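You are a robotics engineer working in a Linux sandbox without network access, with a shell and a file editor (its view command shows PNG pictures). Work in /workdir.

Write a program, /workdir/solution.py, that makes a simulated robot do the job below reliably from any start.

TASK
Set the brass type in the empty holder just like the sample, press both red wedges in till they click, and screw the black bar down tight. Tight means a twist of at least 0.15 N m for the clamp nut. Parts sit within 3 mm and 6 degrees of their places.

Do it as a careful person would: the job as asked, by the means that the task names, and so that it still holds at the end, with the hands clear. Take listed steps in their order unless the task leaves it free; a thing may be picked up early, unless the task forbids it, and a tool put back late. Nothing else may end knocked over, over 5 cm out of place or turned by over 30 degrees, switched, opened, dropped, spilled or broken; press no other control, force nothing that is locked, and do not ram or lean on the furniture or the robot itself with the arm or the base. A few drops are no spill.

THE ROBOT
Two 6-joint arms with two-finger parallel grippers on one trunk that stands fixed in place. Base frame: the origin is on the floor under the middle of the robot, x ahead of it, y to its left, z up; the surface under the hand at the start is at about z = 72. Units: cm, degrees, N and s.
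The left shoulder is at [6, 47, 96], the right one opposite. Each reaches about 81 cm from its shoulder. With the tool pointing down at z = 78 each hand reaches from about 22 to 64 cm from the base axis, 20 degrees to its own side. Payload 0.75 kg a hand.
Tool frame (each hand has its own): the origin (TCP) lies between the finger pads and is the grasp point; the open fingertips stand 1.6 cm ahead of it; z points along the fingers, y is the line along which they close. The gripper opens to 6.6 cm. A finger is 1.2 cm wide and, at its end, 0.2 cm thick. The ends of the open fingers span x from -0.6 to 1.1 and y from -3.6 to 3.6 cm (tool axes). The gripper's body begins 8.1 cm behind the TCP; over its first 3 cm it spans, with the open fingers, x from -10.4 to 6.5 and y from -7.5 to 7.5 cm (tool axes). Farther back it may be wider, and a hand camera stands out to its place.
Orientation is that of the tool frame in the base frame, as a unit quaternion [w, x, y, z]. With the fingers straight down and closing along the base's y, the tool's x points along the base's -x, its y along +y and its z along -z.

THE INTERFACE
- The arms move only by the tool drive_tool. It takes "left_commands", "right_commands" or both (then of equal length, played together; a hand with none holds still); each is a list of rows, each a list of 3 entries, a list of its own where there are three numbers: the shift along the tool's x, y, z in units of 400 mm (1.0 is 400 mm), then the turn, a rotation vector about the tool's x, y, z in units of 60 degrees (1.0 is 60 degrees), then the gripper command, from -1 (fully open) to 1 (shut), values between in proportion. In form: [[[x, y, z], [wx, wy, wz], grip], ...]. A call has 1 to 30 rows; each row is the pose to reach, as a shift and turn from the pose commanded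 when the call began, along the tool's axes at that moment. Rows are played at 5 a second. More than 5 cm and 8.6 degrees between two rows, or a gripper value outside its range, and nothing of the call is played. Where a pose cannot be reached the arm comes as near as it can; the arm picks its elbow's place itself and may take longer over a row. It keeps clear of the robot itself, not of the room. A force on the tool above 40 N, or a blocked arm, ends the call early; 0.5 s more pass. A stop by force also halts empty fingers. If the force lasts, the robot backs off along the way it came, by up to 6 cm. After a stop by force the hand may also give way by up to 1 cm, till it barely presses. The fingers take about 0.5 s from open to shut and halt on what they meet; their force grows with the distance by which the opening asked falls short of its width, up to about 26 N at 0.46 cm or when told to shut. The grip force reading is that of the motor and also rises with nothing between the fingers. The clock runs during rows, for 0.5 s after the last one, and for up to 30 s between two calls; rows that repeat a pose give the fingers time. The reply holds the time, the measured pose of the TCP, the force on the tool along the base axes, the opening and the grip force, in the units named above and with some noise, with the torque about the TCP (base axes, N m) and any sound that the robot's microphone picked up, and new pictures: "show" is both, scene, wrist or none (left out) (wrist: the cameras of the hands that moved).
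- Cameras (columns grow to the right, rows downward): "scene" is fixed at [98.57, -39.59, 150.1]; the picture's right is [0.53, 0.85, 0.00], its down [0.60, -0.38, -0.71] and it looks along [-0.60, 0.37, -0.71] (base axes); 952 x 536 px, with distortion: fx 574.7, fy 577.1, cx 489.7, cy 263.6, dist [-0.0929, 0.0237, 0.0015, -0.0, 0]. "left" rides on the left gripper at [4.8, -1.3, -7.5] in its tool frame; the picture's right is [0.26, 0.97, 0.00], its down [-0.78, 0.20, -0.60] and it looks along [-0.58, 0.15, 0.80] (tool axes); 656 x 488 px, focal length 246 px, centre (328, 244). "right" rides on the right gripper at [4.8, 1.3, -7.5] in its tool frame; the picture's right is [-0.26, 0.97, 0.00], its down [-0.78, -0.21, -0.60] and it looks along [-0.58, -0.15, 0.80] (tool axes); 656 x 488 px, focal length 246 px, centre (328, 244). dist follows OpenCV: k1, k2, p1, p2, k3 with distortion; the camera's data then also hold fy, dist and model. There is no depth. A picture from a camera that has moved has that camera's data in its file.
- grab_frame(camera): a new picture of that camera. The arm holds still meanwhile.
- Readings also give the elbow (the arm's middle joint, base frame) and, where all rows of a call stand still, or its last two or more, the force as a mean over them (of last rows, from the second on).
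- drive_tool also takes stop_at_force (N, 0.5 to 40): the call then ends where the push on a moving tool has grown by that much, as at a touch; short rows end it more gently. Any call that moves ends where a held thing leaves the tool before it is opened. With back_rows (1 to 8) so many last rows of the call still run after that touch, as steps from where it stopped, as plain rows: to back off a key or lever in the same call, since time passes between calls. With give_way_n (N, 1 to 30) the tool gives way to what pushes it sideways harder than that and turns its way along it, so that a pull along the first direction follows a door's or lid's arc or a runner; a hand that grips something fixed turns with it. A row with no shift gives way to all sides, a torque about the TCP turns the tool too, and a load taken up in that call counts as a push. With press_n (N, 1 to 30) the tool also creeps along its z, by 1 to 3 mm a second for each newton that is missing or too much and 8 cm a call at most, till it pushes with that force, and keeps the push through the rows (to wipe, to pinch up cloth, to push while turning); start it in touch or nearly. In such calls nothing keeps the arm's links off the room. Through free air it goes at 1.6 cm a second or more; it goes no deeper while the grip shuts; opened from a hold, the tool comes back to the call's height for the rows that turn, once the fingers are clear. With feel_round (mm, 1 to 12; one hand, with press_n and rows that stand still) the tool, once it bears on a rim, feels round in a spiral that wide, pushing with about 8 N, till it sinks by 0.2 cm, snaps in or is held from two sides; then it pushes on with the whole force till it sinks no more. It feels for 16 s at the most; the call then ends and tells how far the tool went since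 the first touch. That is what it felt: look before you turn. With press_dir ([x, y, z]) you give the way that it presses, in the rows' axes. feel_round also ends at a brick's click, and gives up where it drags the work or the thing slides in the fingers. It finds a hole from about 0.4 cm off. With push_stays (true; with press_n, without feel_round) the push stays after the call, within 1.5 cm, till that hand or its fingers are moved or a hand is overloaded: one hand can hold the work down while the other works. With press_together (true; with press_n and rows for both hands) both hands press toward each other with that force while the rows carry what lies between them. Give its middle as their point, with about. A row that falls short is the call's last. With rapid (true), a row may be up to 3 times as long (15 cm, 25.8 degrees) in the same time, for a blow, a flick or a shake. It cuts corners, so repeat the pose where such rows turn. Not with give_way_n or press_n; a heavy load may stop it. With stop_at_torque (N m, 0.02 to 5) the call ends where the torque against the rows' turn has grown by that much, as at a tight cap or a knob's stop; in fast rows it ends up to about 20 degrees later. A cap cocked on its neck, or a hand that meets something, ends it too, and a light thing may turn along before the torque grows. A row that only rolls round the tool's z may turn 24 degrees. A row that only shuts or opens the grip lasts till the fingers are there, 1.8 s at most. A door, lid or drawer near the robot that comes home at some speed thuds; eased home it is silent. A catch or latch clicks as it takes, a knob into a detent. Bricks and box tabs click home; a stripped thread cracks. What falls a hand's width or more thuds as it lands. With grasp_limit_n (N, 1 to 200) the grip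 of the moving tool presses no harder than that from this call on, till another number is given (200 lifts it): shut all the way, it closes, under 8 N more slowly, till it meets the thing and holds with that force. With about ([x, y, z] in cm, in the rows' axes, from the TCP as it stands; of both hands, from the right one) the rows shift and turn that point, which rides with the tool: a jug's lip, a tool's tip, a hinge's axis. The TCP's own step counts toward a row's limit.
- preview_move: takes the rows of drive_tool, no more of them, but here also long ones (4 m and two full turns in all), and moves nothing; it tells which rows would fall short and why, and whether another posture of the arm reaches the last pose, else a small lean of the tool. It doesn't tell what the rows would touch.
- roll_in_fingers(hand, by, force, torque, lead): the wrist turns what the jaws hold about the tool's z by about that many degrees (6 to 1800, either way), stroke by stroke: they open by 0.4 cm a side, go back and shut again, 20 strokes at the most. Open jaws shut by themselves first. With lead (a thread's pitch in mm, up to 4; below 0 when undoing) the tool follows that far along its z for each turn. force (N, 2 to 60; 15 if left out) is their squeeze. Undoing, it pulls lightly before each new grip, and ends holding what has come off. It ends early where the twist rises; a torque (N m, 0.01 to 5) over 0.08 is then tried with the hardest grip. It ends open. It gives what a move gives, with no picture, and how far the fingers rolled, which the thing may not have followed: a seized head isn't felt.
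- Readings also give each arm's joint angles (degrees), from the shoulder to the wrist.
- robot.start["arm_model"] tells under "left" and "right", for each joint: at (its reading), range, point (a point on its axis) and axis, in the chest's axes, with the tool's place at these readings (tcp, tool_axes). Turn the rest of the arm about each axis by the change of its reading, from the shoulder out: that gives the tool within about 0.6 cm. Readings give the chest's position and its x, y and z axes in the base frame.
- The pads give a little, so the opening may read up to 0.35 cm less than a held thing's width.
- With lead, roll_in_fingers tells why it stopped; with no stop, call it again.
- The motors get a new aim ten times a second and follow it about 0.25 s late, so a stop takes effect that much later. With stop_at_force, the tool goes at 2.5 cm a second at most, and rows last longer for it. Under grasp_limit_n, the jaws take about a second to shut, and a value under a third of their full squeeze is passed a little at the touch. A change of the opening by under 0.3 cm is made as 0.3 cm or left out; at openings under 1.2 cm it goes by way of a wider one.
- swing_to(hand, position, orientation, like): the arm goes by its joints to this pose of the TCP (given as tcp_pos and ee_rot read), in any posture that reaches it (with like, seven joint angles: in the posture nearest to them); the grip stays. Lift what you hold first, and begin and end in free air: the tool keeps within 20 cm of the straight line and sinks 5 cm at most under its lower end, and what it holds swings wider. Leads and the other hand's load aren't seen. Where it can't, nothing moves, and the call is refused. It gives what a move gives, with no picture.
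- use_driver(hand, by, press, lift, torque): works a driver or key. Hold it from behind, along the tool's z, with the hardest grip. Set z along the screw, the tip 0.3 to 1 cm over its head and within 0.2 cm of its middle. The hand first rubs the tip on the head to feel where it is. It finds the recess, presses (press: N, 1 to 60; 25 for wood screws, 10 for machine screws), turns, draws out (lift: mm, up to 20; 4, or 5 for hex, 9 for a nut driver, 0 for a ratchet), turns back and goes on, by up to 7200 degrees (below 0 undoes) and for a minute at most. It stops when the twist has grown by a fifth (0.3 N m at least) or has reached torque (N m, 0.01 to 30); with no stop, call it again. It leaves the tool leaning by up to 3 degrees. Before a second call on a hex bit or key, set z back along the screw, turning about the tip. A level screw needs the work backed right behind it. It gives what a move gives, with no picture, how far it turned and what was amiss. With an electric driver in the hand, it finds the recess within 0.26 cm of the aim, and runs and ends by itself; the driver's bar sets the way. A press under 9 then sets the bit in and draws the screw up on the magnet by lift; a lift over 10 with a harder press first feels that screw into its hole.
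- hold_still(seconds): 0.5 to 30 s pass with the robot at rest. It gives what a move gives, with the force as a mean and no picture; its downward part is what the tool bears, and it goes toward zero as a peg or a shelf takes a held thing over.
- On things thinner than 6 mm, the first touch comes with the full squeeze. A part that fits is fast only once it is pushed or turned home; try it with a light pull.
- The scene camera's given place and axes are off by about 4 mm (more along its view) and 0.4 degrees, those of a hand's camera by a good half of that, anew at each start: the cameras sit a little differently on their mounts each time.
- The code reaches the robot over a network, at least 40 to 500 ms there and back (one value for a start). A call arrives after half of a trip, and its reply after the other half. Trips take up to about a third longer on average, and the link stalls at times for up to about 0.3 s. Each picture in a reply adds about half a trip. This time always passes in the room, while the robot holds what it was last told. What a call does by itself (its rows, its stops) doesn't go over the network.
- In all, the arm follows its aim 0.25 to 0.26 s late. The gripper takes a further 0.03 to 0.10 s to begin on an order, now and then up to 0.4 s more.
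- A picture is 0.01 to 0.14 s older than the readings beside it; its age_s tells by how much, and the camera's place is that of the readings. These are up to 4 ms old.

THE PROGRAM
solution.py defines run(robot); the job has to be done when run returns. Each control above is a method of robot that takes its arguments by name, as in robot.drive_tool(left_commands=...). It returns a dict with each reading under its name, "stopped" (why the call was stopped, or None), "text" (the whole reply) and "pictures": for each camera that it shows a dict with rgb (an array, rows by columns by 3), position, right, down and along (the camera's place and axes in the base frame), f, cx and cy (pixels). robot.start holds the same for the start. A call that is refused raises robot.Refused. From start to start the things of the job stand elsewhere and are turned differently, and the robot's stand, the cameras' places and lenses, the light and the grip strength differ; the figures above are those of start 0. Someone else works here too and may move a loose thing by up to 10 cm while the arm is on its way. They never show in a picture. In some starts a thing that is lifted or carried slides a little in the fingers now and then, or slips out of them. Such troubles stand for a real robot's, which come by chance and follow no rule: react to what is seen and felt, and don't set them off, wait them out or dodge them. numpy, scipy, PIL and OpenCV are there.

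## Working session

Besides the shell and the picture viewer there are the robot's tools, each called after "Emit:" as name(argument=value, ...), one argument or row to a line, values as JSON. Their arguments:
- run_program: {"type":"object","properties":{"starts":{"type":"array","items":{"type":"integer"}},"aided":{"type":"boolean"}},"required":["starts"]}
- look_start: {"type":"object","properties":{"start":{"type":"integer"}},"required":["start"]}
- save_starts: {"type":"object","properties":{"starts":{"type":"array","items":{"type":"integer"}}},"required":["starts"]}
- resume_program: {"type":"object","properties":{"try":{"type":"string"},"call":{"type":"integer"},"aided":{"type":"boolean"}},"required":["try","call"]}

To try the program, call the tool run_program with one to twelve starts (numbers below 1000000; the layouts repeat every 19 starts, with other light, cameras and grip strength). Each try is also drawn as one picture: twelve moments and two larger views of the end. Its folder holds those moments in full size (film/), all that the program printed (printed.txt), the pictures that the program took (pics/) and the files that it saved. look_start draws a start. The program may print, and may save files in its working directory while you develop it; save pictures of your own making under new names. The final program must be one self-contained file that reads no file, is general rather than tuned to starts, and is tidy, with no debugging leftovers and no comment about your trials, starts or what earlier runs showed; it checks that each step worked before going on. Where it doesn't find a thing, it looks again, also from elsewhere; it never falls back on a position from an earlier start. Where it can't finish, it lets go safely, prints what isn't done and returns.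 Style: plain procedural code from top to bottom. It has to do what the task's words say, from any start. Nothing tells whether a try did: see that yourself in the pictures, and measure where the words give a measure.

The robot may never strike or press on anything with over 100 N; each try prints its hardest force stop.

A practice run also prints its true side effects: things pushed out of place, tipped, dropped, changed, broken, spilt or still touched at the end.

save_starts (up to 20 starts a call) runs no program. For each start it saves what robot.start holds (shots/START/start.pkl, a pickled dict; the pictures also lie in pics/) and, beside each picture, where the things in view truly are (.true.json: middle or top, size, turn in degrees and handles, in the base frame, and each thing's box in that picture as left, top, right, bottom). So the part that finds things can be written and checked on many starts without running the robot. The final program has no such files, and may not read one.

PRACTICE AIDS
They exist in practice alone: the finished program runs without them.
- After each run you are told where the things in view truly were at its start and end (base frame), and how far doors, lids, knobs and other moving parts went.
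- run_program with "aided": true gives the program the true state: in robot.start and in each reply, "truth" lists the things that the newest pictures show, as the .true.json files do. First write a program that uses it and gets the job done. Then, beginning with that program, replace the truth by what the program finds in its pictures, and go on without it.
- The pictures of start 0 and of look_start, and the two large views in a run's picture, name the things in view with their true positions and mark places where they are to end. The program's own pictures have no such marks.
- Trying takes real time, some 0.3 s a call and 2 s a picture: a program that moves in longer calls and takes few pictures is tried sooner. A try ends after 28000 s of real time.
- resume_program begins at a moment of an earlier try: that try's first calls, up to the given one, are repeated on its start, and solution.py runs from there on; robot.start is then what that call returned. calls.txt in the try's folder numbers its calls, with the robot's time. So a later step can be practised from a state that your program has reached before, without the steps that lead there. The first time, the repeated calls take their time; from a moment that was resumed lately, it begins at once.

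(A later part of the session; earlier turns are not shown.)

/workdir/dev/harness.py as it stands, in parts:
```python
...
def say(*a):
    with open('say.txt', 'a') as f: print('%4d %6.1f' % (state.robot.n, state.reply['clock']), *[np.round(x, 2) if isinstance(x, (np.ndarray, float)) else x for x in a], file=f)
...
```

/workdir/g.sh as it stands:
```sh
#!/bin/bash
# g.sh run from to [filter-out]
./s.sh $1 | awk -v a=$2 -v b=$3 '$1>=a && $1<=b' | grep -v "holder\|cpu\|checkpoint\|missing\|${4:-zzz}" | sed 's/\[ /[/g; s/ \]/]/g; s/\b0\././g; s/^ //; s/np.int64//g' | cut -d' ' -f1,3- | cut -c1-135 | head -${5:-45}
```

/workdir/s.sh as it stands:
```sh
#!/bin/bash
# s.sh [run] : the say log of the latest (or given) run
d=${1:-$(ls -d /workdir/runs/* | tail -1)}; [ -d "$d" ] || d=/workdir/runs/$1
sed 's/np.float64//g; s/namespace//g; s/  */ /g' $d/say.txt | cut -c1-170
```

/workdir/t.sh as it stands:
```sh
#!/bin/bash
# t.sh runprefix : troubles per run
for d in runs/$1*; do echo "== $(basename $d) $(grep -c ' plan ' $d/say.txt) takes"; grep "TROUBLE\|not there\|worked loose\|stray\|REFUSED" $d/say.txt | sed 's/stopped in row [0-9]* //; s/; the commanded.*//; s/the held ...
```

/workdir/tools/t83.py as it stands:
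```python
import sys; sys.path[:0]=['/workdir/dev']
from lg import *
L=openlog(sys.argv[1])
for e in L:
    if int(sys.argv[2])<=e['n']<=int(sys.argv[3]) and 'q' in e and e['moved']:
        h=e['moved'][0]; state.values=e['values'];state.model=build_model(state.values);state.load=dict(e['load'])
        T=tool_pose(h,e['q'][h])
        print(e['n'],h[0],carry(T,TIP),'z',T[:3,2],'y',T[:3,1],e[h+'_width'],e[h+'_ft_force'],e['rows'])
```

Emit:
run_program(
  starts=[1033,2004,1038,1039,1040,1041,1042,1043,1044,1048,1052,1058],
)

```text
start 1033: the program ran to its end; ended at 1528 s after 691 calls; force stops 0; side effects: none; picture: runs/069_start1033/film.png
truly, at the start (base frame, cm): letter k type middle [35.6, 4.9, 73.6], turned -68.0 degrees; letter e type middle [49.9, 1.1, 73.6], turned 0.0 degrees; letter e type middle [32.9, 32.4, 73.6], turned 131.0 degrees; letter p type middle [49.5, -4.2, 73.6], turned 61.0 degrees; letter s type middle [39.4, 30.4, 73.6], turned 23.0 degrees; flower type middle [36.3, 18.5, 73.6], turned 80.0 degrees; letter w type middle [41.1, 40.9, 73.6], turned 149.0 degrees; letter a type middle [47.5, 25.2, 73.6], turned 75.0 degrees; letter r type middle [36.3, -4.2, 73.6], turned -12.0 degrees; letter m type middle [41.8, 35.4, 73.6], turned -80.0 degrees; flower type middle [39.5, 13.5, 73.6], turned 18.0 degrees; clamp bar middle [32.7, -19.9, 73.2], turned -69.0 degrees; red wedge middle [41.2, 19.4, 72.8], turned 48.0 degrees; clamp nut middle [31.7, 12.3, 72.7], turned -110.0 degrees; red wedge middle [49.1, -12.4, 72.8], turned 159.0 degrees; clamp nut middle [27.9, 6.2, 72.7], turned -162.0 degrees
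truly, at the end (base frame, cm): letter k type middle [45.0, -6.9, 74.8], turned -90.0 degrees; letter e type middle [45.1, -3.2, 74.9], turned -90.0 degrees; letter e type middle [45.0, -5.0, 74.9], turned -90.0 degrees; letter p type middle [45.0, -1.3, 74.8], turned -90.0 degrees; letter s type middle [45.0, 0.6, 74.8], turned 90.0 degrees; flower type middle [45.1, 2.9, 74.8], turned 90.0 degrees; letter w type middle [39.9, -6.6, 74.8], turned -90.0 degrees; letter a type middle [39.9, -4.1, 74.8], turned -90.0 degrees; letter r type middle [40.0, -1.8, 74.8], turned -90.0 degrees; letter m type middle [40.0, 0.5, 74.8], turned -90.0 degrees; flower type middle [40.0, 2.9, 74.8], turned 90.0 degrees; clamp bar middle [42.5, -1.1, 75.1], turned -90.0 degrees; red wedge middle [40.0, 5.1, 74.4], turned 91.0 degrees; clamp nut middle [42.5, -11.2, 75.5], turned -84.0 degrees; red wedge middle [45.0, 5.1, 74.4], turned 90.0 degrees; clamp nut middle [42.5, 9.2, 75.5], turned -125.0 degrees
clock 1528.2

start 2004: the program ran to its end; ended at 2059 s after 861 calls; force stops 0; side effects: none; picture: runs/069_start2004/film.png
truly, at the start (base frame, cm): letter k type middle [53.9, 27.8, 73.6], turned 17.0 degrees; letter e type middle [58.9, 27.9, 73.6], turned 177.0 degrees; letter e type middle [46.2, 6.8, 73.6], turned -73.0 degrees; letter p type middle [50.3, 34.9, 73.6], turned -93.0 degrees; letter s type middle [48.1, 27.8, 73.6], turned -148.0 degrees; flower type middle [61.0, 33.1, 73.6], turned 101.0 degrees; letter w type middle [56.0, 9.8, 73.6], turned -31.0 degrees; letter a type middle [60.6, 22.7, 73.6], turned 87.0 degrees; letter r type middle [50.0, -8.7, 73.6], turned -177.0 degrees; letter m type middle [50.8, 2.6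, 73.6], turned -172.0 degrees; flower type middle [64.1, 27.2, 73.6], turned -83.0 degrees; clamp bar middle [50.4, -34.8, 73.2], turned -84.0 degrees; red wedge middle [47.2, 17.6, 72.8], turned 161.0 degrees; clamp nut middle [45.2, 2.2, 72.7], turned -143.0 degrees; red wedge middle [55.3, 21.8, 72.8], turned -32.0 degrees; clamp nut middle [55.6, -19.6, 72.7], turned -153.0 degrees
truly, at the end (base frame, cm): letter k type middle [60.0, -11.9, 74.8], turned -90.0 degrees; letter e type middle [60.0, -8.2, 74.9], turned -90.0 degrees; letter e type middle [60.1, -10.0, 74.9], turned -90.0 degrees; letter p type middle [60.0, -6.3, 74.8], turned -90.0 degrees; letter s type middle [60.1, -4.4, 74.8], turned -90.0 degrees; flower type middle [54.9, -2.1, 74.9], turned 90.0 degrees; letter w type middle [55.0, -11.6, 74.8], turned -90.0 degrees; letter a type middle [55.0, -9.1, 74.8], turned -90.0 degrees; letter r type middle [55.0, -6.9, 74.9], turned -90.0 degrees; letter m type middle [54.9, -4.6, 74.8], turned -90.0 degrees; flower type middle [60.1, -2.1, 74.8], turned -90.0 degrees; clamp bar middle [57.5, -5.9, 75.1], turned -90.0 degrees; red wedge middle [60.0, 0.1, 74.4], turned 91.0 degrees; clamp nut middle [45.2, 2.2, 72.7], turned -143.0 degrees; red wedge middle [55.0, 0.1, 74.4], turned 91.0 degrees; clamp nut middle [57.5, -16.2, 75.5], turned 146.0 degrees
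FAILED 16 screwing a nut down stopped in row 20 (right hand): the held thing left the tool; the commanded pose is now the measured one
clock 2058.9

start 1038: the program ran to its end; ended at 1354 s after 626 calls; force stops 0; side effects: none; picture: runs/069_start1038/film.png
truly, at the start (base frame, cm): letter k type middle [39.0, 40.5, 73.6], turned -88.0 degrees; letter e type middle [42.0, 28.1, 73.6], turned -113.0 degrees; letter e type middle [47.4, 32.2, 73.6], turned -58.0 degrees; letter p type middle [38.4, 1.1, 73.6], turned -92.0 degrees; letter s type middle [53.1, 23.6, 73.6], turned 174.0 degrees; flower type middle [59.0, 8.1, 73.6], turned 89.0 degrees; letter w type middle [55.3, 15.2, 73.6], turned -16.0 degrees; letter a type middle [59.8, 37.5, 73.6], turned -120.0 degrees; letter r type middle [43.4, 20.1, 73.6], turned 97.0 degrees; letter m type middle [50.7, 37.3, 73.6], turned 42.0 degrees; flower type middle [47.0, 25.5, 73.6], turned 49.0 degrees; clamp bar middle [43.4, -15.1, 73.2], turned -74.0 degrees; red wedge middle [43.0, -0.1, 72.8], turned 34.0 degrees; clamp nut middle [59.0, -3.8, 72.7], turned -82.0 degrees; red wedge middle [41.6, 33.3, 72.8], turned 120.0 degrees; clamp nut middle [36.2, -9.3, 72.7], turned -3.0 degrees
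truly, at the end (base frame, cm): letter k type middle [55.0, -6.9, 74.8], turned -90.0 degrees; letter e type middle [55.1, -4.9, 74.9], turned -90.0 degrees; letter e type middle [55.0, -3.1, 74.9], turned -90.0 degrees; letter p type middle [55.0, -1.3, 74.9], turned -90.0 degrees; letter s type middle [55.1, 0.7, 74.8], turned -90.0 degrees; flower type middle [50.0, 2.9, 74.9], turned 90.0 degrees; letter w type middle [49.9, -6.6, 74.8], turned -90.0 degrees; letter a type middle [49.9, -4.1, 74.8], turned -90.0 degrees; letter r type middle [50.0, -1.8, 74.8], turned -90.0 degrees; letter m type middle [50.0, 0.5, 74.9], turned -90.0 degrees; flower type middle [55.1, 2.9, 74.8], turned 90.0 degrees; clamp bar middle [52.5, -1.1, 75.1], turned -90.0 degrees; red wedge middle [50.0, 5.1, 74.4], turned 89.0 degrees; clamp nut middle [52.5, 9.2, 75.5], turned 44.0 degrees; red wedge middle [55.0, 5.1, 74.4], turned 90.0 degrees; clamp nut middle [52.5, -11.2, 75.5], turned 146.0 degrees
clock 1354.1

start 1039: the program ran to its end; ended at 3206 s after 1535 calls; force stops 1, the hardest at 40 N; side effects: none; picture: runs/069_start1039/film.png
truly, at the start (base frame, cm): letter k type middle [59.2, 35.2, 73.6], turned -138.0 degrees; letter e type middle [53.5, 10.2, 73.6], turned 115.0 degrees; letter e type middle [55.9, 19.2, 73.6], turned 72.0 degrees; letter p type middle [47.1, 6.6, 73.6], turned 31.0 degrees; letter s type middle [53.9, 27.1, 73.6], turned 127.0 degrees; flower type middle [47.3, 13.0, 73.6], turned 105.0 degrees; letter w type middle [49.1, 20.7, 73.6], turned 74.0 degrees; letter a type middle [59.6, 8.6, 73.6], turned 174.0 degrees; letter r type middle [44.6, 25.8, 73.6], turned -83.0 degrees; letter m type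 middle [63.6, 20.4, 73.6], turned 38.0 degrees; flower type middle [44.3, -8.1, 73.6], turned 169.0 degrees; clamp bar middle [51.6, -38.4, 73.2], turned -76.0 degrees; red wedge middle [45.1, -0.9, 72.8], turned 162.0 degrees; clamp nut middle [48.1, -17.3, 72.7], turned 101.0 degrees; red wedge middle [51.0, 1.8, 72.8], turned 72.0 degrees; clamp nut middle [51.3, -23.8, 72.7], turned -134.0 degrees
truly, at the end (base frame, cm): letter k type middle [60.0, -11.9, 74.9], turned -90.0 degrees; letter e type middle [60.0, -9.9, 74.9], turned -90.0 degrees; letter e type middle [60.0, -8.1, 74.9], turned -90.0 degrees; letter p type middle [60.0, -6.3, 74.8], turned -90.0 degrees; letter s type middle [60.0, -4.3, 74.9], turned -90.0 degrees; flower type middle [54.9, -2.1, 74.9], turned 90.0 degrees; letter w type middle [54.9, -11.6, 74.9], turned -90.0 degrees; letter a type middle [54.9, -9.1, 74.8], turned -90.0 degrees; letter r type middle [54.9, -6.8, 74.9], turned -90.0 degrees; letter m type middle [54.9, -4.5, 74.9], turned -90.0 degrees; flower type middle [60.1, -2.1, 74.8], turned 90.0 degrees; clamp bar middle [57.5, -6.1, 75.1], turned -90.0 degrees; red wedge middle [60.0, 0.1, 74.4], turned 89.0 degrees; clamp nut middle [57.5, -16.2, 75.5], turned -49.0 degrees; red wedge middle [55.0, 0.1, 74.4], turned -90.0 degrees; clamp nut middle [57.5, 4.2, 75.5], turned 66.0 degrees
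clock 3206.3

start 1040: the program ran to its end; ended at 1734 s after 798 calls; force stops 0; side effects: none; picture: runs/069_start1040/film.png
truly, at the start (base frame, cm): letter k type middle [45.7, 27.9, 73.6], turned 86.0 degrees; letter e type middle [51.0, -9.4, 73.6], turned -147.0 degrees; letter e type middle [43.3, 1.6, 73.6], turned -151.0 degrees; letter p type middle [45.1, 39.8, 73.6], turned -83.0 degrees; letter s type middle [57.8, 13.6, 73.6], turned -16.0 degrees; flower type middle [53.5, 40.7, 73.6], turned 21.0 degrees; letter w type middle [49.2, 12.4, 73.6], turned 176.0 degrees; letter a type middle [64.4, 33.8, 73.6], turned 109.0 degrees; letter r type middle [53.2, 31.4, 73.6], turned -69.0 degrees; letter m type middle [60.1, 28.7, 73.6], turned -92.0 degrees; flower type middle [51.6, 17.8, 73.6], turned -144.0 degrees; clamp bar middle [46.0, -27.5, 73.2], turned -102.0 degrees; red wedge middle [63.2, 15.5, 72.8], turned -123.0 degrees; clamp nut middle [45.8, 18.7, 72.7], turned 22.0 degrees; red wedge middle [48.8, 7.7, 72.8], turned 86.0 degrees; clamp nut middle [53.3, -26.2, 72.7], turned 144.0 degrees
truly, at the end (base frame, cm): letter k type middle [60.0, -6.9, 74.9], turned -90.0 degrees; letter e type middle [60.0, -5.0, 74.8], turned -90.0 degrees; letter e type middle [60.1, -3.2, 74.8], turned -90.0 degrees; letter p type middle [60.1, -1.3, 74.8], turned -90.0 degrees; letter s type middle [60.1, 0.6, 74.9], turned -90.0 degrees; flower type middle [60.1, 2.9, 74.9], turned -90.0 degrees; letter w type middle [54.9, -6.6, 74.8], turned -90.0 degrees; letter a type middle [54.9, -4.1, 74.8], turned -90.0 degrees; letter r type middle [55.0, -1.8, 74.8], turned -90.0 degrees; letter m type middle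 [55.0, 0.5, 74.9], turned -90.0 degrees; flower type middle [54.9, 2.9, 74.9], turned 90.0 degrees; clamp bar middle [57.5, -1.0, 75.1], turned -90.0 degrees; red wedge middle [55.0, 5.1, 74.4], turned 90.0 degrees; clamp nut middle [57.5, 9.2, 75.5], turned -118.0 degrees; red wedge middle [60.0, 5.1, 74.4], turned 91.0 degrees; clamp nut middle [57.5, -11.2, 75.5], turned 143.0 degrees
clock 1734.3

start 1041: the program ran to its end; ended at 1398 s after 613 calls; force stops 0; side effects: none; picture: runs/069_start1041/film.png
truly, at the start (base frame, cm): letter k type middle [47.0, 32.6, 73.6], turned 25.0 degrees; letter e type middle [49.0, -10.3, 73.6], turned 9.0 degrees; letter e type middle [45.5, 22.4, 73.6], turned 71.0 degrees; letter p type middle [40.7, 36.2, 73.6], turned 26.0 degrees; letter s type middle [36.9, 16.9, 73.6], turned 122.0 degrees; flower type middle [38.8, 45.4, 73.6], turned 175.0 degrees; letter w type middle [33.7, -0.3, 73.6], turned 15.0 degrees; letter a type middle [36.6, 30.6, 73.6], turned 44.0 degrees; letter r type middle [41.6, 27.6, 73.6], turned 37.0 degrees; letter m type middle [52.5, 35.7, 73.6], turned 124.0 degrees; flower type middle [36.6, 8.4, 73.6], turned -93.0 degrees; clamp bar middle [41.5, -17.3, 73.2], turned 91.0 degrees; red wedge middle [54.0, 25.0, 72.8], turned -54.0 degrees; clamp nut middle [41.1, 4.7, 72.7], turned -13.0 degrees; red wedge middle [34.0, -9.4, 72.8], turned 133.0 degrees; clamp nut middle [35.8, -15.0, 72.7], turned -83.0 degrees
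truly, at the end (base frame, cm): letter k type middle [50.0, -1.9, 74.9], turned -90.0 degrees; letter e type middle [50.0, 1.9, 74.9], turned -90.0 degrees; letter e type middle [50.0, 0.1, 74.9], turned -90.0 degrees; letter p type middle [50.0, 3.7, 74.8], turned -90.0 degrees; letter s type middle [50.1, 5.7, 74.8], turned -90.0 degrees; flower type middle [50.0, 7.9, 74.9], turned -90.0 degrees; letter w type middle [44.9, -1.6, 74.9], turned -90.0 degrees; letter a type middle [45.0, 0.9, 74.8], turned -90.0 degrees; letter r type middle [45.0, 3.2, 74.8], turned -90.0 degrees; letter m type middle [45.0, 5.5, 74.9], turned -90.0 degrees; flower type middle [45.0, 7.9, 74.9], turned -90.0 degrees; clamp bar middle [47.5, 4.0, 75.1], turned 90.0 degrees; red wedge middle [50.0, 10.1, 74.4], turned 90.0 degrees; clamp nut middle [47.5, 14.2, 75.5], turned -138.0 degrees; red wedge middle [45.0, 10.1, 74.4], turned 90.0 degrees; clamp nut middle [47.5, -6.2, 75.5], turned 170.0 degrees
clock 1397.7

start 1042: the program ran to its end; ended at 2053 s after 891 calls; force stops 0; side effects: none; picture: runs/069_start1042/film.png
truly, at the start (base frame, cm): letter k type middle [48.2, 39.4, 73.6], turned -73.0 degrees; letter e type middle [61.2, -15.9, 73.6], turned -166.0 degrees; letter e type middle [54.7, 28.4, 73.6], turned -100.0 degrees; letter p type middle [52.1, 33.3, 73.6], turned -15.0 degrees; letter s type middle [57.1, 37.9, 73.6], turned -11.0 degrees; flower type middle [58.9, 20.9, 73.6], turned 153.0 degrees; letter w type middle [50.1, 28.4, 73.6], turned -84.0 degrees; letter a type middle [49.5, 5.7, 73.6], turned -6.0 degrees; letter r type middle [50.9, -4.3, 73.6], turned -164.0 degrees; letter m type middle [45.8, 11.8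, 73.6], turned 54.0 degrees; flower type middle [43.9, 2.7, 73.6], turned 150.0 degrees; clamp bar middle [47.8, -27.5, 73.2], turned -89.0 degrees; red wedge middle [53.0, -18.9, 72.8], turned -17.0 degrees; clamp nut middle [52.6, -28.7, 72.7], turned -107.0 degrees; red wedge middle [44.5, -11.8, 72.8], turned -34.0 degrees; clamp nut middle [49.4, -11.9, 72.7], turned -153.0 degrees
truly, at the end (base frame, cm): letter k type middle [60.0, -6.9, 74.8], turned -90.0 degrees; letter e type middle [60.0, -4.9, 74.9], turned -90.0 degrees; letter e type middle [60.1, -3.1, 74.8], turned -90.0 degrees; letter p type middle [60.1, -1.3, 74.8], turned -90.0 degrees; letter s type middle [60.1, 0.7, 74.8], turned -90.0 degrees; flower type middle [60.1, 2.9, 74.8], turned 90.0 degrees; letter w type middle [54.9, -6.6, 74.9], turned -90.0 degrees; letter a type middle [55.0, -4.1, 74.8], turned -90.0 degrees; letter r type middle [54.9, -1.8, 74.8], turned -90.0 degrees; letter m type middle [54.9, 0.5, 74.9], turned -90.0 degrees; flower type middle [54.9, 2.9, 74.8], turned 90.0 degrees; clamp bar middle [57.5, -1.0, 75.1], turned -90.0 degrees; red wedge middle [55.0, 5.1, 74.4], turned 90.0 degrees; clamp nut middle [57.5, 9.2, 75.5], turned 111.0 degrees; red wedge middle [60.0, 5.1, 74.4], turned 90.0 degrees; clamp nut middle [57.5, -11.2, 75.5], turned -162.0 degrees
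clock 2053.2

start 1043: the program ran to its end; ended at 1328 s after 625 calls; force stops 0; side effects: none; picture: runs/069_start1043/film.png
truly, at the start (base frame, cm): letter k type middle [57.9, 17.4, 73.6], turned -160.0 degrees; letter e type middle [44.1, -0.6, 73.6], turned -104.0 degrees; letter e type middle [39.3, 18.6, 73.6], turned -71.0 degrees; letter p type middle [47.8, 16.2, 73.6], turned 159.0 degrees; letter s type middle [46.8, 38.6, 73.6], turned 87.0 degrees; flower type middle [41.5, 30.8, 73.6], turned -69.0 degrees; letter w type middle [60.4, 29.8, 73.6], turned 161.0 degrees; letter a type middle [48.2, 30.5, 73.6], turned -30.0 degrees; letter r type middle [43.5, -6.5, 73.6], turned 172.0 degrees; letter m type middle [41.1, 40.4, 73.6], turned 73.0 degrees; flower type middle [39.6, 12.7, 73.6], turned 38.0 degrees; clamp bar middle [44.4, -27.1, 73.2], turned -82.0 degrees; red wedge middle [50.9, -15.2, 72.8], turned -49.0 degrees; clamp nut middle [39.4, -12.6, 72.7], turned -151.0 degrees; red wedge middle [53.2, 15.8, 72.8], turned -163.0 degrees; clamp nut middle [58.5, -7.8, 72.7], turned 168.0 degrees
truly, at the end (base frame, cm): letter k type middle [55.0, -6.9, 74.8], turned -90.0 degrees; letter e type middle [55.1, -4.9, 74.9], turned -90.0 degrees; letter e type middle [55.1, -3.1, 74.8], turned -90.0 degrees; letter p type middle [55.1, -1.3, 74.8], turned -90.0 degrees; letter s type middle [55.0, 0.7, 74.9], turned -90.0 degrees; flower type middle [49.9, 2.9, 74.8], turned 90.0 degrees; letter w type middle [50.0, -6.6, 74.8], turned -90.0 degrees; letter a type middle [49.9, -4.1, 74.8], turned -90.0 degrees; letter r type middle [50.0, -1.8, 74.9], turned -90.0 degrees; letter m type middle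 [50.0, 0.5, 74.9], turned -90.0 degrees; flower type middle [55.0, 2.9, 74.9], turned 90.0 degrees; clamp bar middle [52.6, -1.1, 75.1], turned -90.0 degrees; red wedge middle [50.0, 5.1, 74.4], turned 90.0 degrees; clamp nut middle [52.5, -11.2, 75.5], turned 102.0 degrees; red wedge middle [55.0, 5.1, 74.4], turned 90.0 degrees; clamp nut middle [52.5, 9.2, 75.5], turned -47.0 degrees
clock 1328.2

start 1044: the program ran to its end; ended at 1733 s after 810 calls; force stops 0; side effects: none; picture: runs/069_start1044/film.png
truly, at the start (base frame, cm): letter k type middle [54.0, 34.2, 73.6], turned 26.0 degrees; letter e type middle [60.1, 21.5, 73.6], turned 163.0 degrees; letter e type middle [46.6, 34.0, 73.6], turned 24.0 degrees; letter p type middle [57.2, 7.5, 73.6], turned -5.0 degrees; letter s type middle [63.1, 8.9, 73.6], turned 13.0 degrees; flower type middle [50.4, 13.3, 73.6], turned -96.0 degrees; letter w type middle [50.0, -1.5, 73.6], turned -163.0 degrees; letter a type middle [53.7, 21.9, 73.6], turned 80.0 degrees; letter r type middle [44.0, 24.4, 73.6], turned 72.0 degrees; letter m type middle [44.3, 5.5, 73.6], turned 127.0 degrees; flower type middle [52.5, 8.3, 73.6], turned -48.0 degrees; clamp bar middle [47.2, -39.2, 73.2], turned 117.0 degrees; red wedge middle [47.2, -8.6, 72.8], turned -84.0 degrees; clamp nut middle [48.4, -16.3, 72.7], turned -54.0 degrees; red wedge middle [43.1, -8.2, 72.8], turned 1.0 degrees; clamp nut middle [48.6, -24.5, 72.7], turned -37.0 degrees
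truly, at the end (base frame, cm): letter k type middle [60.0, -11.9, 74.8], turned -90.0 degrees; letter e type middle [60.0, -8.2, 74.9], turned -90.0 degrees; letter e type middle [60.0, -10.0, 74.9], turned -90.0 degrees; letter p type middle [60.0, -6.3, 74.9], turned -90.0 degrees; letter s type middle [60.1, -4.4, 74.9], turned -90.0 degrees; flower type middle [55.0, -2.1, 74.8], turned -90.0 degrees; letter w type middle [54.9, -11.6, 74.8], turned -90.0 degrees; letter a type middle [55.0, -9.1, 74.8], turned -90.0 degrees; letter r type middle [55.0, -6.9, 74.8], turned -90.0 degrees; letter m type middle [55.0, -4.6, 74.8], turned -90.0 degrees; flower type middle [60.1, -2.1, 74.8], turned -90.0 degrees; clamp bar middle [57.4, -6.1, 75.1], turned 90.0 degrees; red wedge middle [60.0, 0.1, 74.4], turned 90.0 degrees; clamp nut middle [57.5, 4.2, 75.5], turned -19.0 degrees; red wedge middle [55.0, 0.1, 74.4], turned 92.0 degrees; clamp nut middle [57.5, -16.2, 75.5], turned 109.0 degrees
clock 1733.4

start 1048: the program ran to its end; ended at 1887 s after 863 calls; force stops 0; side effects: none; picture: runs/069_start1048/film.png
truly, at the start (base frame, cm): letter k type middle [47.2, -6.5, 73.6], turned -32.0 degrees; letter e type middle [45.5, -1.2, 73.6], turned 123.0 degrees; letter e type middle [46.1, 28.8, 73.6], turned -161.0 degrees; letter p type middle [41.9, 22.2, 73.6], turned -179.0 degrees; letter s type middle [50.7, 24.7, 73.6], turned 175.0 degrees; flower type middle [58.2, 16.1, 73.6], turned -18.0 degrees; letter w type middle [57.1, 32.5, 73.6], turned 178.0 degrees; letter a type middle [63.9, 17.3, 73.6], turned -30.0 degrees; letter r type middle [58.9, 21.6, 73.6], turned -71.0 degrees; letter m type middle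 [48.9, 33.8, 73.6], turned 38.0 degrees; flower type middle [47.4, 6.4, 73.6], turned -66.0 degrees; clamp bar middle [49.6, -33.4, 73.2], turned -87.0 degrees; red wedge middle [57.9, 10.7, 72.8], turned 41.0 degrees; clamp nut middle [45.6, -14.2, 72.7], turned 94.0 degrees; red wedge middle [45.3, 11.1, 72.8], turned -165.0 degrees; clamp nut middle [44.8, -30.7, 72.7], turned -20.0 degrees
truly, at the end (base frame, cm): letter k type middle [60.0, -11.9, 74.8], turned -90.0 degrees; letter e type middle [60.0, -9.9, 74.8], turned -90.0 degrees; letter e type middle [60.1, -8.1, 74.8], turned -90.0 degrees; letter p type middle [60.0, -6.3, 74.8], turned -90.0 degrees; letter s type middle [60.1, -4.3, 74.9], turned -90.0 degrees; flower type middle [55.0, -2.1, 74.8], turned -90.0 degrees; letter w type middle [54.9, -11.6, 74.8], turned -90.0 degrees; letter a type middle [55.0, -9.1, 74.9], turned -90.0 degrees; letter r type middle [55.0, -6.8, 74.8], turned -90.0 degrees; letter m type middle [55.0, -4.5, 74.8], turned -90.0 degrees; flower type middle [60.1, -2.1, 74.8], turned -90.0 degrees; clamp bar middle [57.5, -6.1, 75.1], turned -90.0 degrees; red wedge middle [55.0, 0.1, 74.4], turned 91.0 degrees; clamp nut middle [57.5, 4.2, 75.5], turned 29.0 degrees; red wedge middle [60.2, 0.1, 74.4], turned 94.0 degrees; clamp nut middle [57.5, -16.2, 75.5], turned 175.0 degrees
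clock 1886.9

start 1052: the program ran to its end; ended at 1515 s after 648 calls; force stops 0; side effects: none; picture: runs/069_start1052/film.png
truly, at the start (base frame, cm): letter k type middle [35.6, 4.9, 73.6], turned -68.0 degrees; letter e type middle [49.9, 1.1, 73.6], turned 0.0 degrees; letter e type middle [32.9, 32.4, 73.6], turned 131.0 degrees; letter p type middle [49.5, -4.2, 73.6], turned 61.0 degrees; letter s type middle [39.4, 30.4, 73.6], turned 23.0 degrees; flower type middle [36.3, 18.5, 73.6], turned 80.0 degrees; letter w type middle [41.1, 40.9, 73.6], turned 149.0 degrees; letter a type middle [47.5, 25.2, 73.6], turned 75.0 degrees; letter r type middle [36.3, -4.2, 73.6], turned -12.0 degrees; letter m type middle [41.8, 35.4, 73.6], turned -80.0 degrees; flower type middle [39.5, 13.5, 73.6], turned 18.0 degrees; clamp bar middle [32.7, -19.9, 73.2], turned -69.0 degrees; red wedge middle [41.2, 19.4, 72.8], turned 48.0 degrees; clamp nut middle [31.7, 12.3, 72.7], turned -110.0 degrees; red wedge middle [49.1, -12.4, 72.8], turned 159.0 degrees; clamp nut middle [27.9, 6.2, 72.7], turned -162.0 degrees
truly, at the end (base frame, cm): letter k type middle [45.0, -6.9, 74.8], turned -90.0 degrees; letter e type middle [45.0, -3.2, 74.8], turned -90.0 degrees; letter e type middle [45.0, -5.0, 74.8], turned -90.0 degrees; letter p type middle [45.0, -1.3, 74.8], turned -90.0 degrees; letter s type middle [45.0, 0.6, 74.8], turned -90.0 degrees; flower type middle [45.0, 2.9, 74.8], turned 90.0 degrees; letter w type middle [39.9, -6.6, 74.9], turned -90.0 degrees; letter a type middle [40.0, -4.1, 74.9], turned -90.0 degrees; letter r type middle [40.0, -1.8, 74.8], turned -90.0 degrees; letter m type middle [40.0, 0.5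, 74.8], turned -90.0 degrees; flower type middle [40.0, 2.9, 74.9], turned 90.0 degrees; clamp bar middle [42.5, -1.0, 75.1], turned -90.0 degrees; red wedge middle [45.0, 5.1, 74.4], turned 90.0 degrees; clamp nut middle [42.5, -11.2, 75.5], turned -81.0 degrees; red wedge middle [40.0, 5.1, 74.4], turned 90.0 degrees; clamp nut middle [42.5, 9.2, 75.5], turned -167.0 degrees
clock 1515.3

start 1058: the program ran to its end; ended at 2744 s after 1124 calls; force stops 0; side effects: none; picture: runs/069_start1058/film.png
truly, at the start (base frame, cm): letter k type middle [59.2, 35.2, 73.6], turned -138.0 degrees; letter e type middle [53.5, 10.2, 73.6], turned 115.0 degrees; letter e type middle [55.9, 19.2, 73.6], turned 72.0 degrees; letter p type middle [47.1, 6.6, 73.6], turned 31.0 degrees; letter s type middle [53.9, 27.1, 73.6], turned 127.0 degrees; flower type middle [47.3, 13.0, 73.6], turned 105.0 degrees; letter w type middle [49.1, 20.7, 73.6], turned 74.0 degrees; letter a type middle [59.6, 8.6, 73.6], turned 174.0 degrees; letter r type middle [44.6, 25.8, 73.6], turned -83.0 degrees; letter m type middle [63.6, 20.4, 73.6], turned 38.0 degrees; flower type middle [44.3, -8.1, 73.6], turned 169.0 degrees; clamp bar middle [51.6, -38.4, 73.2], turned -76.0 degrees; red wedge middle [45.1, -0.9, 72.8], turned 162.0 degrees; clamp nut middle [48.1, -17.3, 72.7], turned 101.0 degrees; red wedge middle [51.0, 1.8, 72.8], turned 72.0 degrees; clamp nut middle [51.3, -23.8, 72.7], turned -134.0 degrees
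truly, at the end (base frame, cm): letter k type middle [60.0, -11.9, 74.9], turned -90.0 degrees; letter e type middle [60.0, -9.9, 74.9], turned -90.0 degrees; letter e type middle [60.0, -8.1, 74.8], turned -90.0 degrees; letter p type middle [60.0, -6.3, 74.8], turned -90.0 degrees; letter s type middle [60.1, -4.3, 74.8], turned -90.0 degrees; flower type middle [60.1, -2.1, 74.9], turned 90.0 degrees; letter w type middle [55.0, -11.6, 74.8], turned -90.0 degrees; letter a type middle [55.0, -9.1, 74.8], turned -90.0 degrees; letter r type middle [55.0, -6.8, 74.8], turned -90.0 degrees; letter m type middle [55.0, -4.5, 74.8], turned -90.0 degrees; flower type middle [55.0, -2.1, 74.8], turned -90.0 degrees; clamp bar middle [57.5, -6.0, 75.1], turned -90.0 degrees; red wedge middle [60.0, 0.1, 74.4], turned 89.0 degrees; clamp nut middle [57.5, 4.2, 75.5], turned -70.0 degrees; red wedge middle [55.0, 0.1, 74.4], turned 91.0 degrees; clamp nut middle [57.5, -16.2, 75.5], turned -104.0 degrees
clock 2744.1
```

```bash
cd /workdir; ./t.sh 069 900; ./g.sh 069_start2004 640 870 "settled" 200 | awk 'NR<30 || NR>45' | head -70
```

```text
== 069_start1033 22 takes
333  the wedge does not stand in its gap;

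== 069_start1038 19 takes

== 069_start1039 36 takes
48  (right hand): SLIP;58  stray K;174  (right hand): SLIP;186  stray P;409  (left hand): SLIP;479  (left hand): SLIP;596  (left hand): SLIP;1217  (left hand): SLIP;1391  (left hand): the force on the tool passed its limit at 40 N (the readings are from after the stop);

== 069_start1040 23 takes
86  the fingers missed the E;

== 069_start1041 19 takes
133  not there 0.09;491  (right hand): SLIP;

== 069_start1042 21 takes
833  (left hand): SLIP;853  (left hand): SLIP;

== 069_start1043 21 takes

== 069_start1044 25 takes

== 069_start1048 28 takes
69  (right hand): SLIP;268  (left hand): SLIP;312  (left hand): SLIP;322  stray R;

== 069_start1052 24 takes
46  not there 0.07;121  (left hand): SLIP;132  stray S;142  (left hand): SLIP;153  stray S;425  (right hand): SLIP;

== 069_start1058 30 takes
189  the S does not stand flat in its row;199  stray S;206  stray S;662  (right hand): SLIP;678  (right hand): SLIP;832  (right hand): SLIP;

== 069_start2004 24 takes
622  (right hand): SLIP;707  (right hand): SLIP;717  (right hand): SLIP;754  (right hand): SLIP;771  (right hand): SLIP;787  (right hand): SLIP;812  (right hand): SLIP;824  (right hand): SLIP;840  (right hand): SLIP;856  (right hand): SLIP;

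641 turned 135.0 217.5 True 2.0 [-.51 -9.84 3.45] [-.01 .12 .14]
646 turned 135.0 352.5 True 2.0 [-.48 -9.84 3.44] [-.01 .12 .08]
652 turned 82.5 487.5 False 2.07 [.07 -10.2 3.4] [.07 -.08 .06]
658 turned 82.5 570.0 False 2.07 [.01 -10.19 3.41] [.07 -.06 .09]
664 turned 112.5 652.5 False 2.07 [.05 -10.2 3.44] [.01 -.05 .01]
671 turned 112.5 765.0 False 2.07 [-.1 -10.17 3.36] [.09 -.07 .04]
678 turned 135.0 877.5 True 2.0 [-.46 -9.84 3.45] [. .04 .16]
684 turned 90.0 1012.5 False 2.04 [-.3 -10.28 3.35] [.04 -.1 .09]
688 turned 135.0 1102.5 True 2.0 [-.45 -9.85 3.46] [-.04 .11 .13]
694 turned 120.0 1237.5 False 2.07 [-.09 -10.17 3.37] [.04 -.05 .11]
700 turned 90.0 1357.5 False 2.07 [.09 -10.2 3.4] [.09 -.09 .07]
707 TROUBLE stopped in row 20 (right hand): the held thing left the tool; the commanded pose is now the measured one 
710 stroke right 19 15.0
717 TROUBLE stopped in row 20 (right hand): the held thing left the tool; the commanded pose is now the measured one 
720 stroke right 19 15.0
725 turned 135.0 .0 True 2.0 [-.43 -9.86 3.39] [.05 .05 .11]
729 turned 135.0 135.0 True 2.07 [-.15 -10.1 3.45] [.08 -.03 .07]
735 turned 90.0 270.0 False 2.07 [. -10.21 3.41] [.07 -.01 .09]
741 turned 90.0 360.0 False 2.07 [.07 -10.19 3.46] [. -.05 -.02]
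747 turned 90.0 450.0 False 2.07 [.04 -10.18 3.43] [.06 -.09 .]
754 TROUBLE stopped in row 14 (right hand): the held thing left the tool; the commanded pose is now the measured one 
757 stroke right 19 15.0
764 turned 30.0 .0 False 2.04 [-.19 -10.64 3.28] [.03 -.02 .01]
771 TROUBLE stopped in row 14 (right hand): the held thing left the tool; the commanded pose is now the measured one 
774 stroke right 19 15.0
780 turned 135.0 .0 True 2.07 [.05 -10.23 3.47] [-.05 .09 .08]
787 TROUBLE stopped in row 14 (right hand): the held thing left the tool; the commanded pose is now the measured one 
790 stroke right 19 15.0
795 turned 135.0 .0 True 2.0 [-.38 -9.89 3.39] [.03 .07 .05]
```

```bash
cd /workdir && ./g.sh 069_start2004 575 641 "settled" 40; python tools/t83.py 069_start2004 614 668 | sed 's/  */ /g; s/\[ /[/g; s/ \]/]/g; s/\b0\././g' | cut -c1-120; grep -h " stroke " runs/06[59]*/say.txt | awk '{printf "%s:%s:%s ",substr($4,1,1),$5,$6}'
```

```text
576 turned 135.0 1350.0 True 2.07 [.03 -10.25 3.59] [.08 -.01 .05]
581 turned 135.0 1485.0 True 2.04 [.12 -10.31 3.62] [.11 -.1 .03]
587 turned 135.0 1620.0 True 2.07 [.06 -10.28 3.35] [.09 -.11 .07]
592 turned 135.0 1755.0 True 2.04 [.09 -10.29 3.45] [.12 -.08 .02]
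598 turned 135.0 1890.0 True 2.07 [.16 -10.32 3.59] [.06 .03 .02]
603 turned 135.0 2025.0 True 2.04 [.06 -10.27 3.47] [.1 -.06 .06]
609 turned 135.0 2160.0 True 2.04 [-.05 -10.19 3.45] [.01 .05 .2]
615 turned 135.0 2295.0 True 2.0 [-.53 -9.84 3.45] [.06 .01 .16]
622 TROUBLE stopped in row 13 (right hand): the held thing left the tool; the commanded pose is now the measured one 
625 stroke right 19 15.0
630 turned 135.0 .0 True 2.0 [-.5 -9.83 3.46] [.14 .02 .14]
636 turned 82.5 135.0 False 2.04 [-.24 -10.28 3.37] [.02 -.02 .]
641 turned 135.0 217.5 True 2.0 [-.51 -9.84 3.45] [-.01 .12 .14]
614 r [. -10.2 3.52] z [-.03 .26 -.97] y [-.99 -.13 -.] 2.07 [-3.7, -1.7, 3.0] 3
615 r [-.53 -9.84 3.45] z [.2 -.16 -.97] y [.6 .8 -.01] 2.0 [-8.4, -4.4, 1.3] 20
616 r [-.35 -9.75 3.56] z [.2 -.16 -.97] y [.6 .8 -.01] 3.18 [-3.1, -2.3, .5] 2
617 r [-.05 -10.08 3.61] z [-.03 .26 -.97] y [-.99 -.13 .] 3.18 [-4.2, -1.7, .9] 21
618 r [-.11 -10.14 3.31] z [-.04 .26 -.97] y [-.99 -.13 .] 3.18 [-1.1, -.6, .3] 3
619 r [-. -10.14 3.29] z [-.03 .26 -.97] y [-.99 -.13 -.] 2.07 [.3, 1.1, .8] 3
620 r [-1.59 -10.16 2.86] z [.21 .01 -.98] y [-.13 .99 -.02] .0 [-1.6, .2, 2.3] 20
623 l [-28.84 57.38 36.67] z [.17 .05 -.98] y [-.16 .99 .02] .59 [-.5, -.2, .2] 3
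624 r [-1.73 -10.02 2.87] z [.21 .01 -.98] y [-.13 .99 -.02] .59 [-.8, .3, .3] 3
625 r [-1.64 -10. 6.13] z [.21 .01 -.98] y [-.13 .99 -.02] .59 [1.8, 1.9, -1.3] 5
626 r [-.03 -10.21 6.31] z [-.03 .26 -.97] y [-.99 -.13 .] 6.59 [-1.9, -1.4, .2] 15
627 r [-.04 -10.21 6.3] z [-.03 .26 -.97] y [-.99 -.13 .] 6.59 [-1.8, -1.5, .0] 1
628 r [.07 -10.26 3.57] z [-.03 .25 -.97] y [-.99 -.13 -.] 3.18 [.8, .3, .8] 4
629 r [.02 -10.25 3.54] z [-.04 .26 -.97] y [-.99 -.13 .] 2.07 [-2.3, .6, 2.5] 3
630 r [-.5 -9.83 3.46] z [.2 -.16 -.97] y [.6 .8 -.01] 2.0 [-7.7, -3.4, 1.2] 20
631 r [-.24 -9.7 3.48] z [.21 -.15 -.97] y [.6 .8 .] 3.18 [.6, .9, .4] 2
632 r [-.01 -10.13 3.54] z [-.03 .26 -.97] y [-.99 -.13 -.] 3.18 [-1.1, .5, .9] 20
633 r [-.02 -10.12 3.54] z [-.04 .26 -.97] y [-.99 -.13 .] 2.07 [-4.3, -1.5, -.5] 3
634 r [-.22 -10.28 3.37] z [.24 .06 -.97] y [-.26 .96 -.] 2.04 [-1.1, -1.1, 4.8] 20
637 r [-.32 -10.33 3.38] z [.23 .06 -.97] y [-.27 .96 -.01] 3.15 [-1.4, -1.4, .3] 2
638 r [-.06 -10.16 3.63] z [-.03 .26 -.97] y [-.99 -.13 -.] 3.15 [-3.8, -1.8, .8] 14
639 r [-.04 -10.13 3.55] z [-.04 .26 -.97] y [-.99 -.13 .] 3.15 [-4.4, -1.6, .7] 3
640 r [-.02 -10.13 3.54] z [-.04 .26 -.97] y [-.99 -.13 .] 2.07 [-1.9, .5, 3.2] 3
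641 r [-.51 -9.84 3.45] z [.2 -.16 -.97] y [.6 .8 -.01] 2.0 [-5.5, -1.9, 1.8] 20
642 r [-.31 -9.76 3.48] z [.21 -.15 -.97] y [.6 .8 .] 3.18 [-.8, -1.4, .5] 2
643 r [-.12 -10.09 3.58] z [-.04 .26 -.97] y [-.99 -.13 .] 3.18 [-4.5, -1.7, -.2] 20
644 r [-.01 -10.14 3.53] z [-.03 .26 -.97] y [-.99 -.13 -.] 3.18 [-.6, -.9, .8] 3
645 r [.01 -10.15 3.51] z [-.03 .26 -.97] y [-.99 -.13 -.] 2.07 [.2, .5, 6.4] 3
646 r [-.48 -9.84 3.44] z [.2 -.16 -.97] y [.6 .8 -.01] 2.0 [-4.6, -2.1, 2.3] 20
647 r [-.3 -9.78 3.45] z [.21 -.16 -.97] y [.6 .8 .] 3.18 [-1.5, -1.1, .6] 2
648 r [-.05 -10.11 3.53] z [-.04 .25 -.97] y [-.99 -.13 .] 3.18 [-4.7, -1.7, .1] 20
649 r [-.01 -10.09 3.53] z [-.04 .26 -.97] y [-.99 -.13 .] 2.07 [-1.7, -.5, 2.5] 3
650 r [.08 -10.19 3.4] z [.25 .06 -.97] y [-.24 .97 -.] 2.07 [.4, .1, 4.8] 20
653 r [-. -10.24 3.41] z [.25 .06 -.97] y [-.24 .97 -.] 3.15 [-.6, -1.1, .1] 2
654 r [-.04 -10.1 3.54] z [-.03 .26 -.97] y [-.99 -.13 -.] 3.15 [-.8, -.4, .7] 14
655 r [-.04 -10.08 3.55] z [-.04 .26 -.97] y [-.99 -.13 .] 2.07 [-4.8, -1.6, .5] 3
656 r [.02 -10.19 3.4] z [.25 .05 -.97] y [-.22 .98 -.] 2.07 [.5, -1.4, 4.0] 20
659 r [-.05 -10.25 3.42] z [.25 .05 -.97] y [-.22 .98 -.] 3.18 [-1.8, -1.2, .3] 2
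660 r [-.06 -10.12 3.56] z [-.04 .26 -.97] y [-.99 -.13 .] 3.18 [-4.5, -1.0, .7] 14
661 r [-. -10.1 3.56] z [-.04 .26 -.96] y [-.99 -.13 .] 2.07 [-.3, .3, 3.0] 3
662 r [.06 -10.21 3.43] z [.25 -.08 -.97] y [.29 .96 -.01] 2.07 [1.0, -.3, 4.8] 20
665 r [.01 -10.24 3.44] z [.25 -.08 -.97] y [.29 .96 -.01] 3.15 [-.1, .7, -.1] 2
666 r [-. -10.16 3.59] z [-.03 .25 -.97] y [-.99 -.13 -.] 3.15 [-4.4, -1.6, 1.0] 18
667 r [.01 -10.08 3.48] z [-.03 .26 -.97] y [-.99 -.13 -.] 3.15 [1.1, .4, .5] 3
668 r [-.03 -10.13 3.43] z [-.04 .26 -.97] y [-.99 -.13 .] 2.07 [-2.0, .6, .5] 3
r:21:7.5 l:19:15.0 r:22:0.0 l:22:0.0 r:22:7.5 l:19:15.0 r:22:7.5 l:9:30.0 r:22:0.0 l:22:0.0 r:16:22.5 l:22:0.0 r:22:0.0 l:22:0.0 r:22:0.0 l:22:0.0 r:19:15.0 l:9:30.0 r:22:0.0 l:22:0.0 r:22:0.0 l:22:0.0 r:22:0.0 l:22:0.0 r:21:7.5 l:22:7.5 r:19:15.0 l:9:30.0 l:9:30.0 l:9:30.0 r:14:22.5 l:14:30.0 r:22:0.0 r:22:0.0 l:22:0.0 r:14:22.5 l:15:30.0 l:15:30.0 l:15:30.0 r:21:7.5 l:19:15.0 r:19:7.5 l:10:30.0 r:22:7.5 l:9:30.0 r:22:0.0 l:22:0.0 r:19:15.0 r:19:15.0 r:19:15.0 r:19:15.0 l:9:30.0 r:19:15.0 r:19:15.0 r:19:15.0 r:19:15.0 r:19:15.0 r:19:15.0 r:19:15.0 r:19:15.0 r:19:15.0 r:19:15.0 
```

```bash
cd /workdir; grep -l "roll_in_fingers" dev/*.py tools/*.py; python - <<'EOF'
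import glob,re
for d in sorted(glob.glob('/workdir/runs/06[59]*')):
    T=[l.split() for l in open(d+'/say.txt') if ' turned ' in l or 'STEP 17' in l]
    out=[];cur=[]
    for t in T+[['','','STEP']]:
        if t[2]=='STEP':
            if cur: out.append(' '.join(cur[-3:]))
            cur=[]
        else: cur.append('%d+%d%s(%s)'%(float(t[4]),float(t[3]),'' if t[5]=='True' else 'S',t[-1].strip(']')))
    print(d[-4:],' | '.join(out))
EOF
```

```text
1026 1950+150(0.05) 2100+67S(-0.02) 2167+7S() | 2025+135(0.05) 2160+75S(0.02) 2235+15S(0.08)
1027 1890+157(0.05) 2047+142S(-0.01) 2190+1S() | 1890+157(0.03) 2047+127S(0.06) 2175+7S(0.03)
1028 2047+157(0.17) 2205+7S(0.08) 2212+7S(0.02) | 2175+135(-0.08) 2310+15S(0.05) 2325+15S(0.09)
1029 2047+157(0.15) 2205+7S(0.01) 2212+15S(-0.04) | 2242+60() 2302+1S(0.19) 2303+1S()
1030 1890+157(0.07) 2047+150S(0.03) 2197+1S(-0.03) | 2047+157(0.16) 2205+15S(0.03) 2220+15S(0.08)
1031 2025+112(0.05) 2137+52S(0.03) 2190+22S(-0.06) | 1890+157(0.03) 2047+150S() 2197+7S(0.02)
1032 1890+157(0.08) 2047+150S(-0.08) 2197+1S() | 1890+157(0.04) 2047+135S(0.06) 2182+15S(0.01)
1033 
1034 1890+157(0.05) 2047+135S(-0.02) 2182+15S(0.06) | 2047+157() 2205+15S(-0.01) 2220+7S(0.01)
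1035 2025+135(0.11) 2160+30S(0.03) 2190+1S(0.07) | 2100+60(0.12) 2160+22S(0.02) 2182+22S(0.01)
1036 2047+157(0.19) 2205+22S() 2227+1S(0.01) | 1890+157(0.05) 2047+142S(-0.01) 2190+30S()
1037 1890+157(0.03) 2047+157S(0.03) 2205+7S(-0.01) | 1890+157(0.07) 2047+135S(0.06) 2182+15S(-0.02)
1033 1890+157(0.08) 2047+127S(0.02) 2175+7S(-0.02) | 1890+157(0.03) 2047+150S(0.01) 2197+1S(0.08)
1038 1950+150(0.05) 2100+105S(0.05) 2205+15S(0.03) | 1890+157(0.06) 2047+157S(-0.02) 2205+7S(0.06)
1039 2160+135(0.16) 2295+105S(-0.03) 2400+15S(0.08) | 967+60(0.16) 1027+7S(0.02) 1035+15S(-0.03)
1040 2047+97(0.14) 2145+15S(0.01) 2160+15S(0.02) | 2047+97(0.09) 2145+22S(-0.08) 2167+1S(-0.02)
1041 2205+15S(0.03) 0+22S(-0.03) 22+22S(0.04) | 1890+157(0.05) 2047+120S(0.06) 2167+1S(0.03)
1042 3300+97(0.08) 3397+22S(0.02) 3420+22S(0.02) | 210+105(0.17) 315+30S(0.06) 345+15S(0.01)
1043 1950+150(0.03) 2100+82S(0.03) 2182+1S(0.02) | 2025+135(0.11) 2160+30S() 2190+1S(0.04)
1044 2025+135(0.13) 2160+30S(0.01) 2190+7S(0.03) | 2670+67(0.09) 2737+1S(0.05) 2738+1S()
1048 1890+157(0.09) 2047+142S(0.03) 2190+15S(0.03) | 2100+60(0.13) 2160+7S(0.02) 2167+7S(0.01)
1052 1890+157() 2047+135S() 2182+15S(-0.01) | 2047+157(0.02) 2205+30S(-0.01) 2235+15S(0.05)
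1058 232+97S(0.01) 330+75S(0.02) 405+30S() | 2295+52S(0.08) 2347+52S() 2400+30S(0.01)
2004 135+52S(0.01) 187+135(0.09) 0+135(0.11)
```

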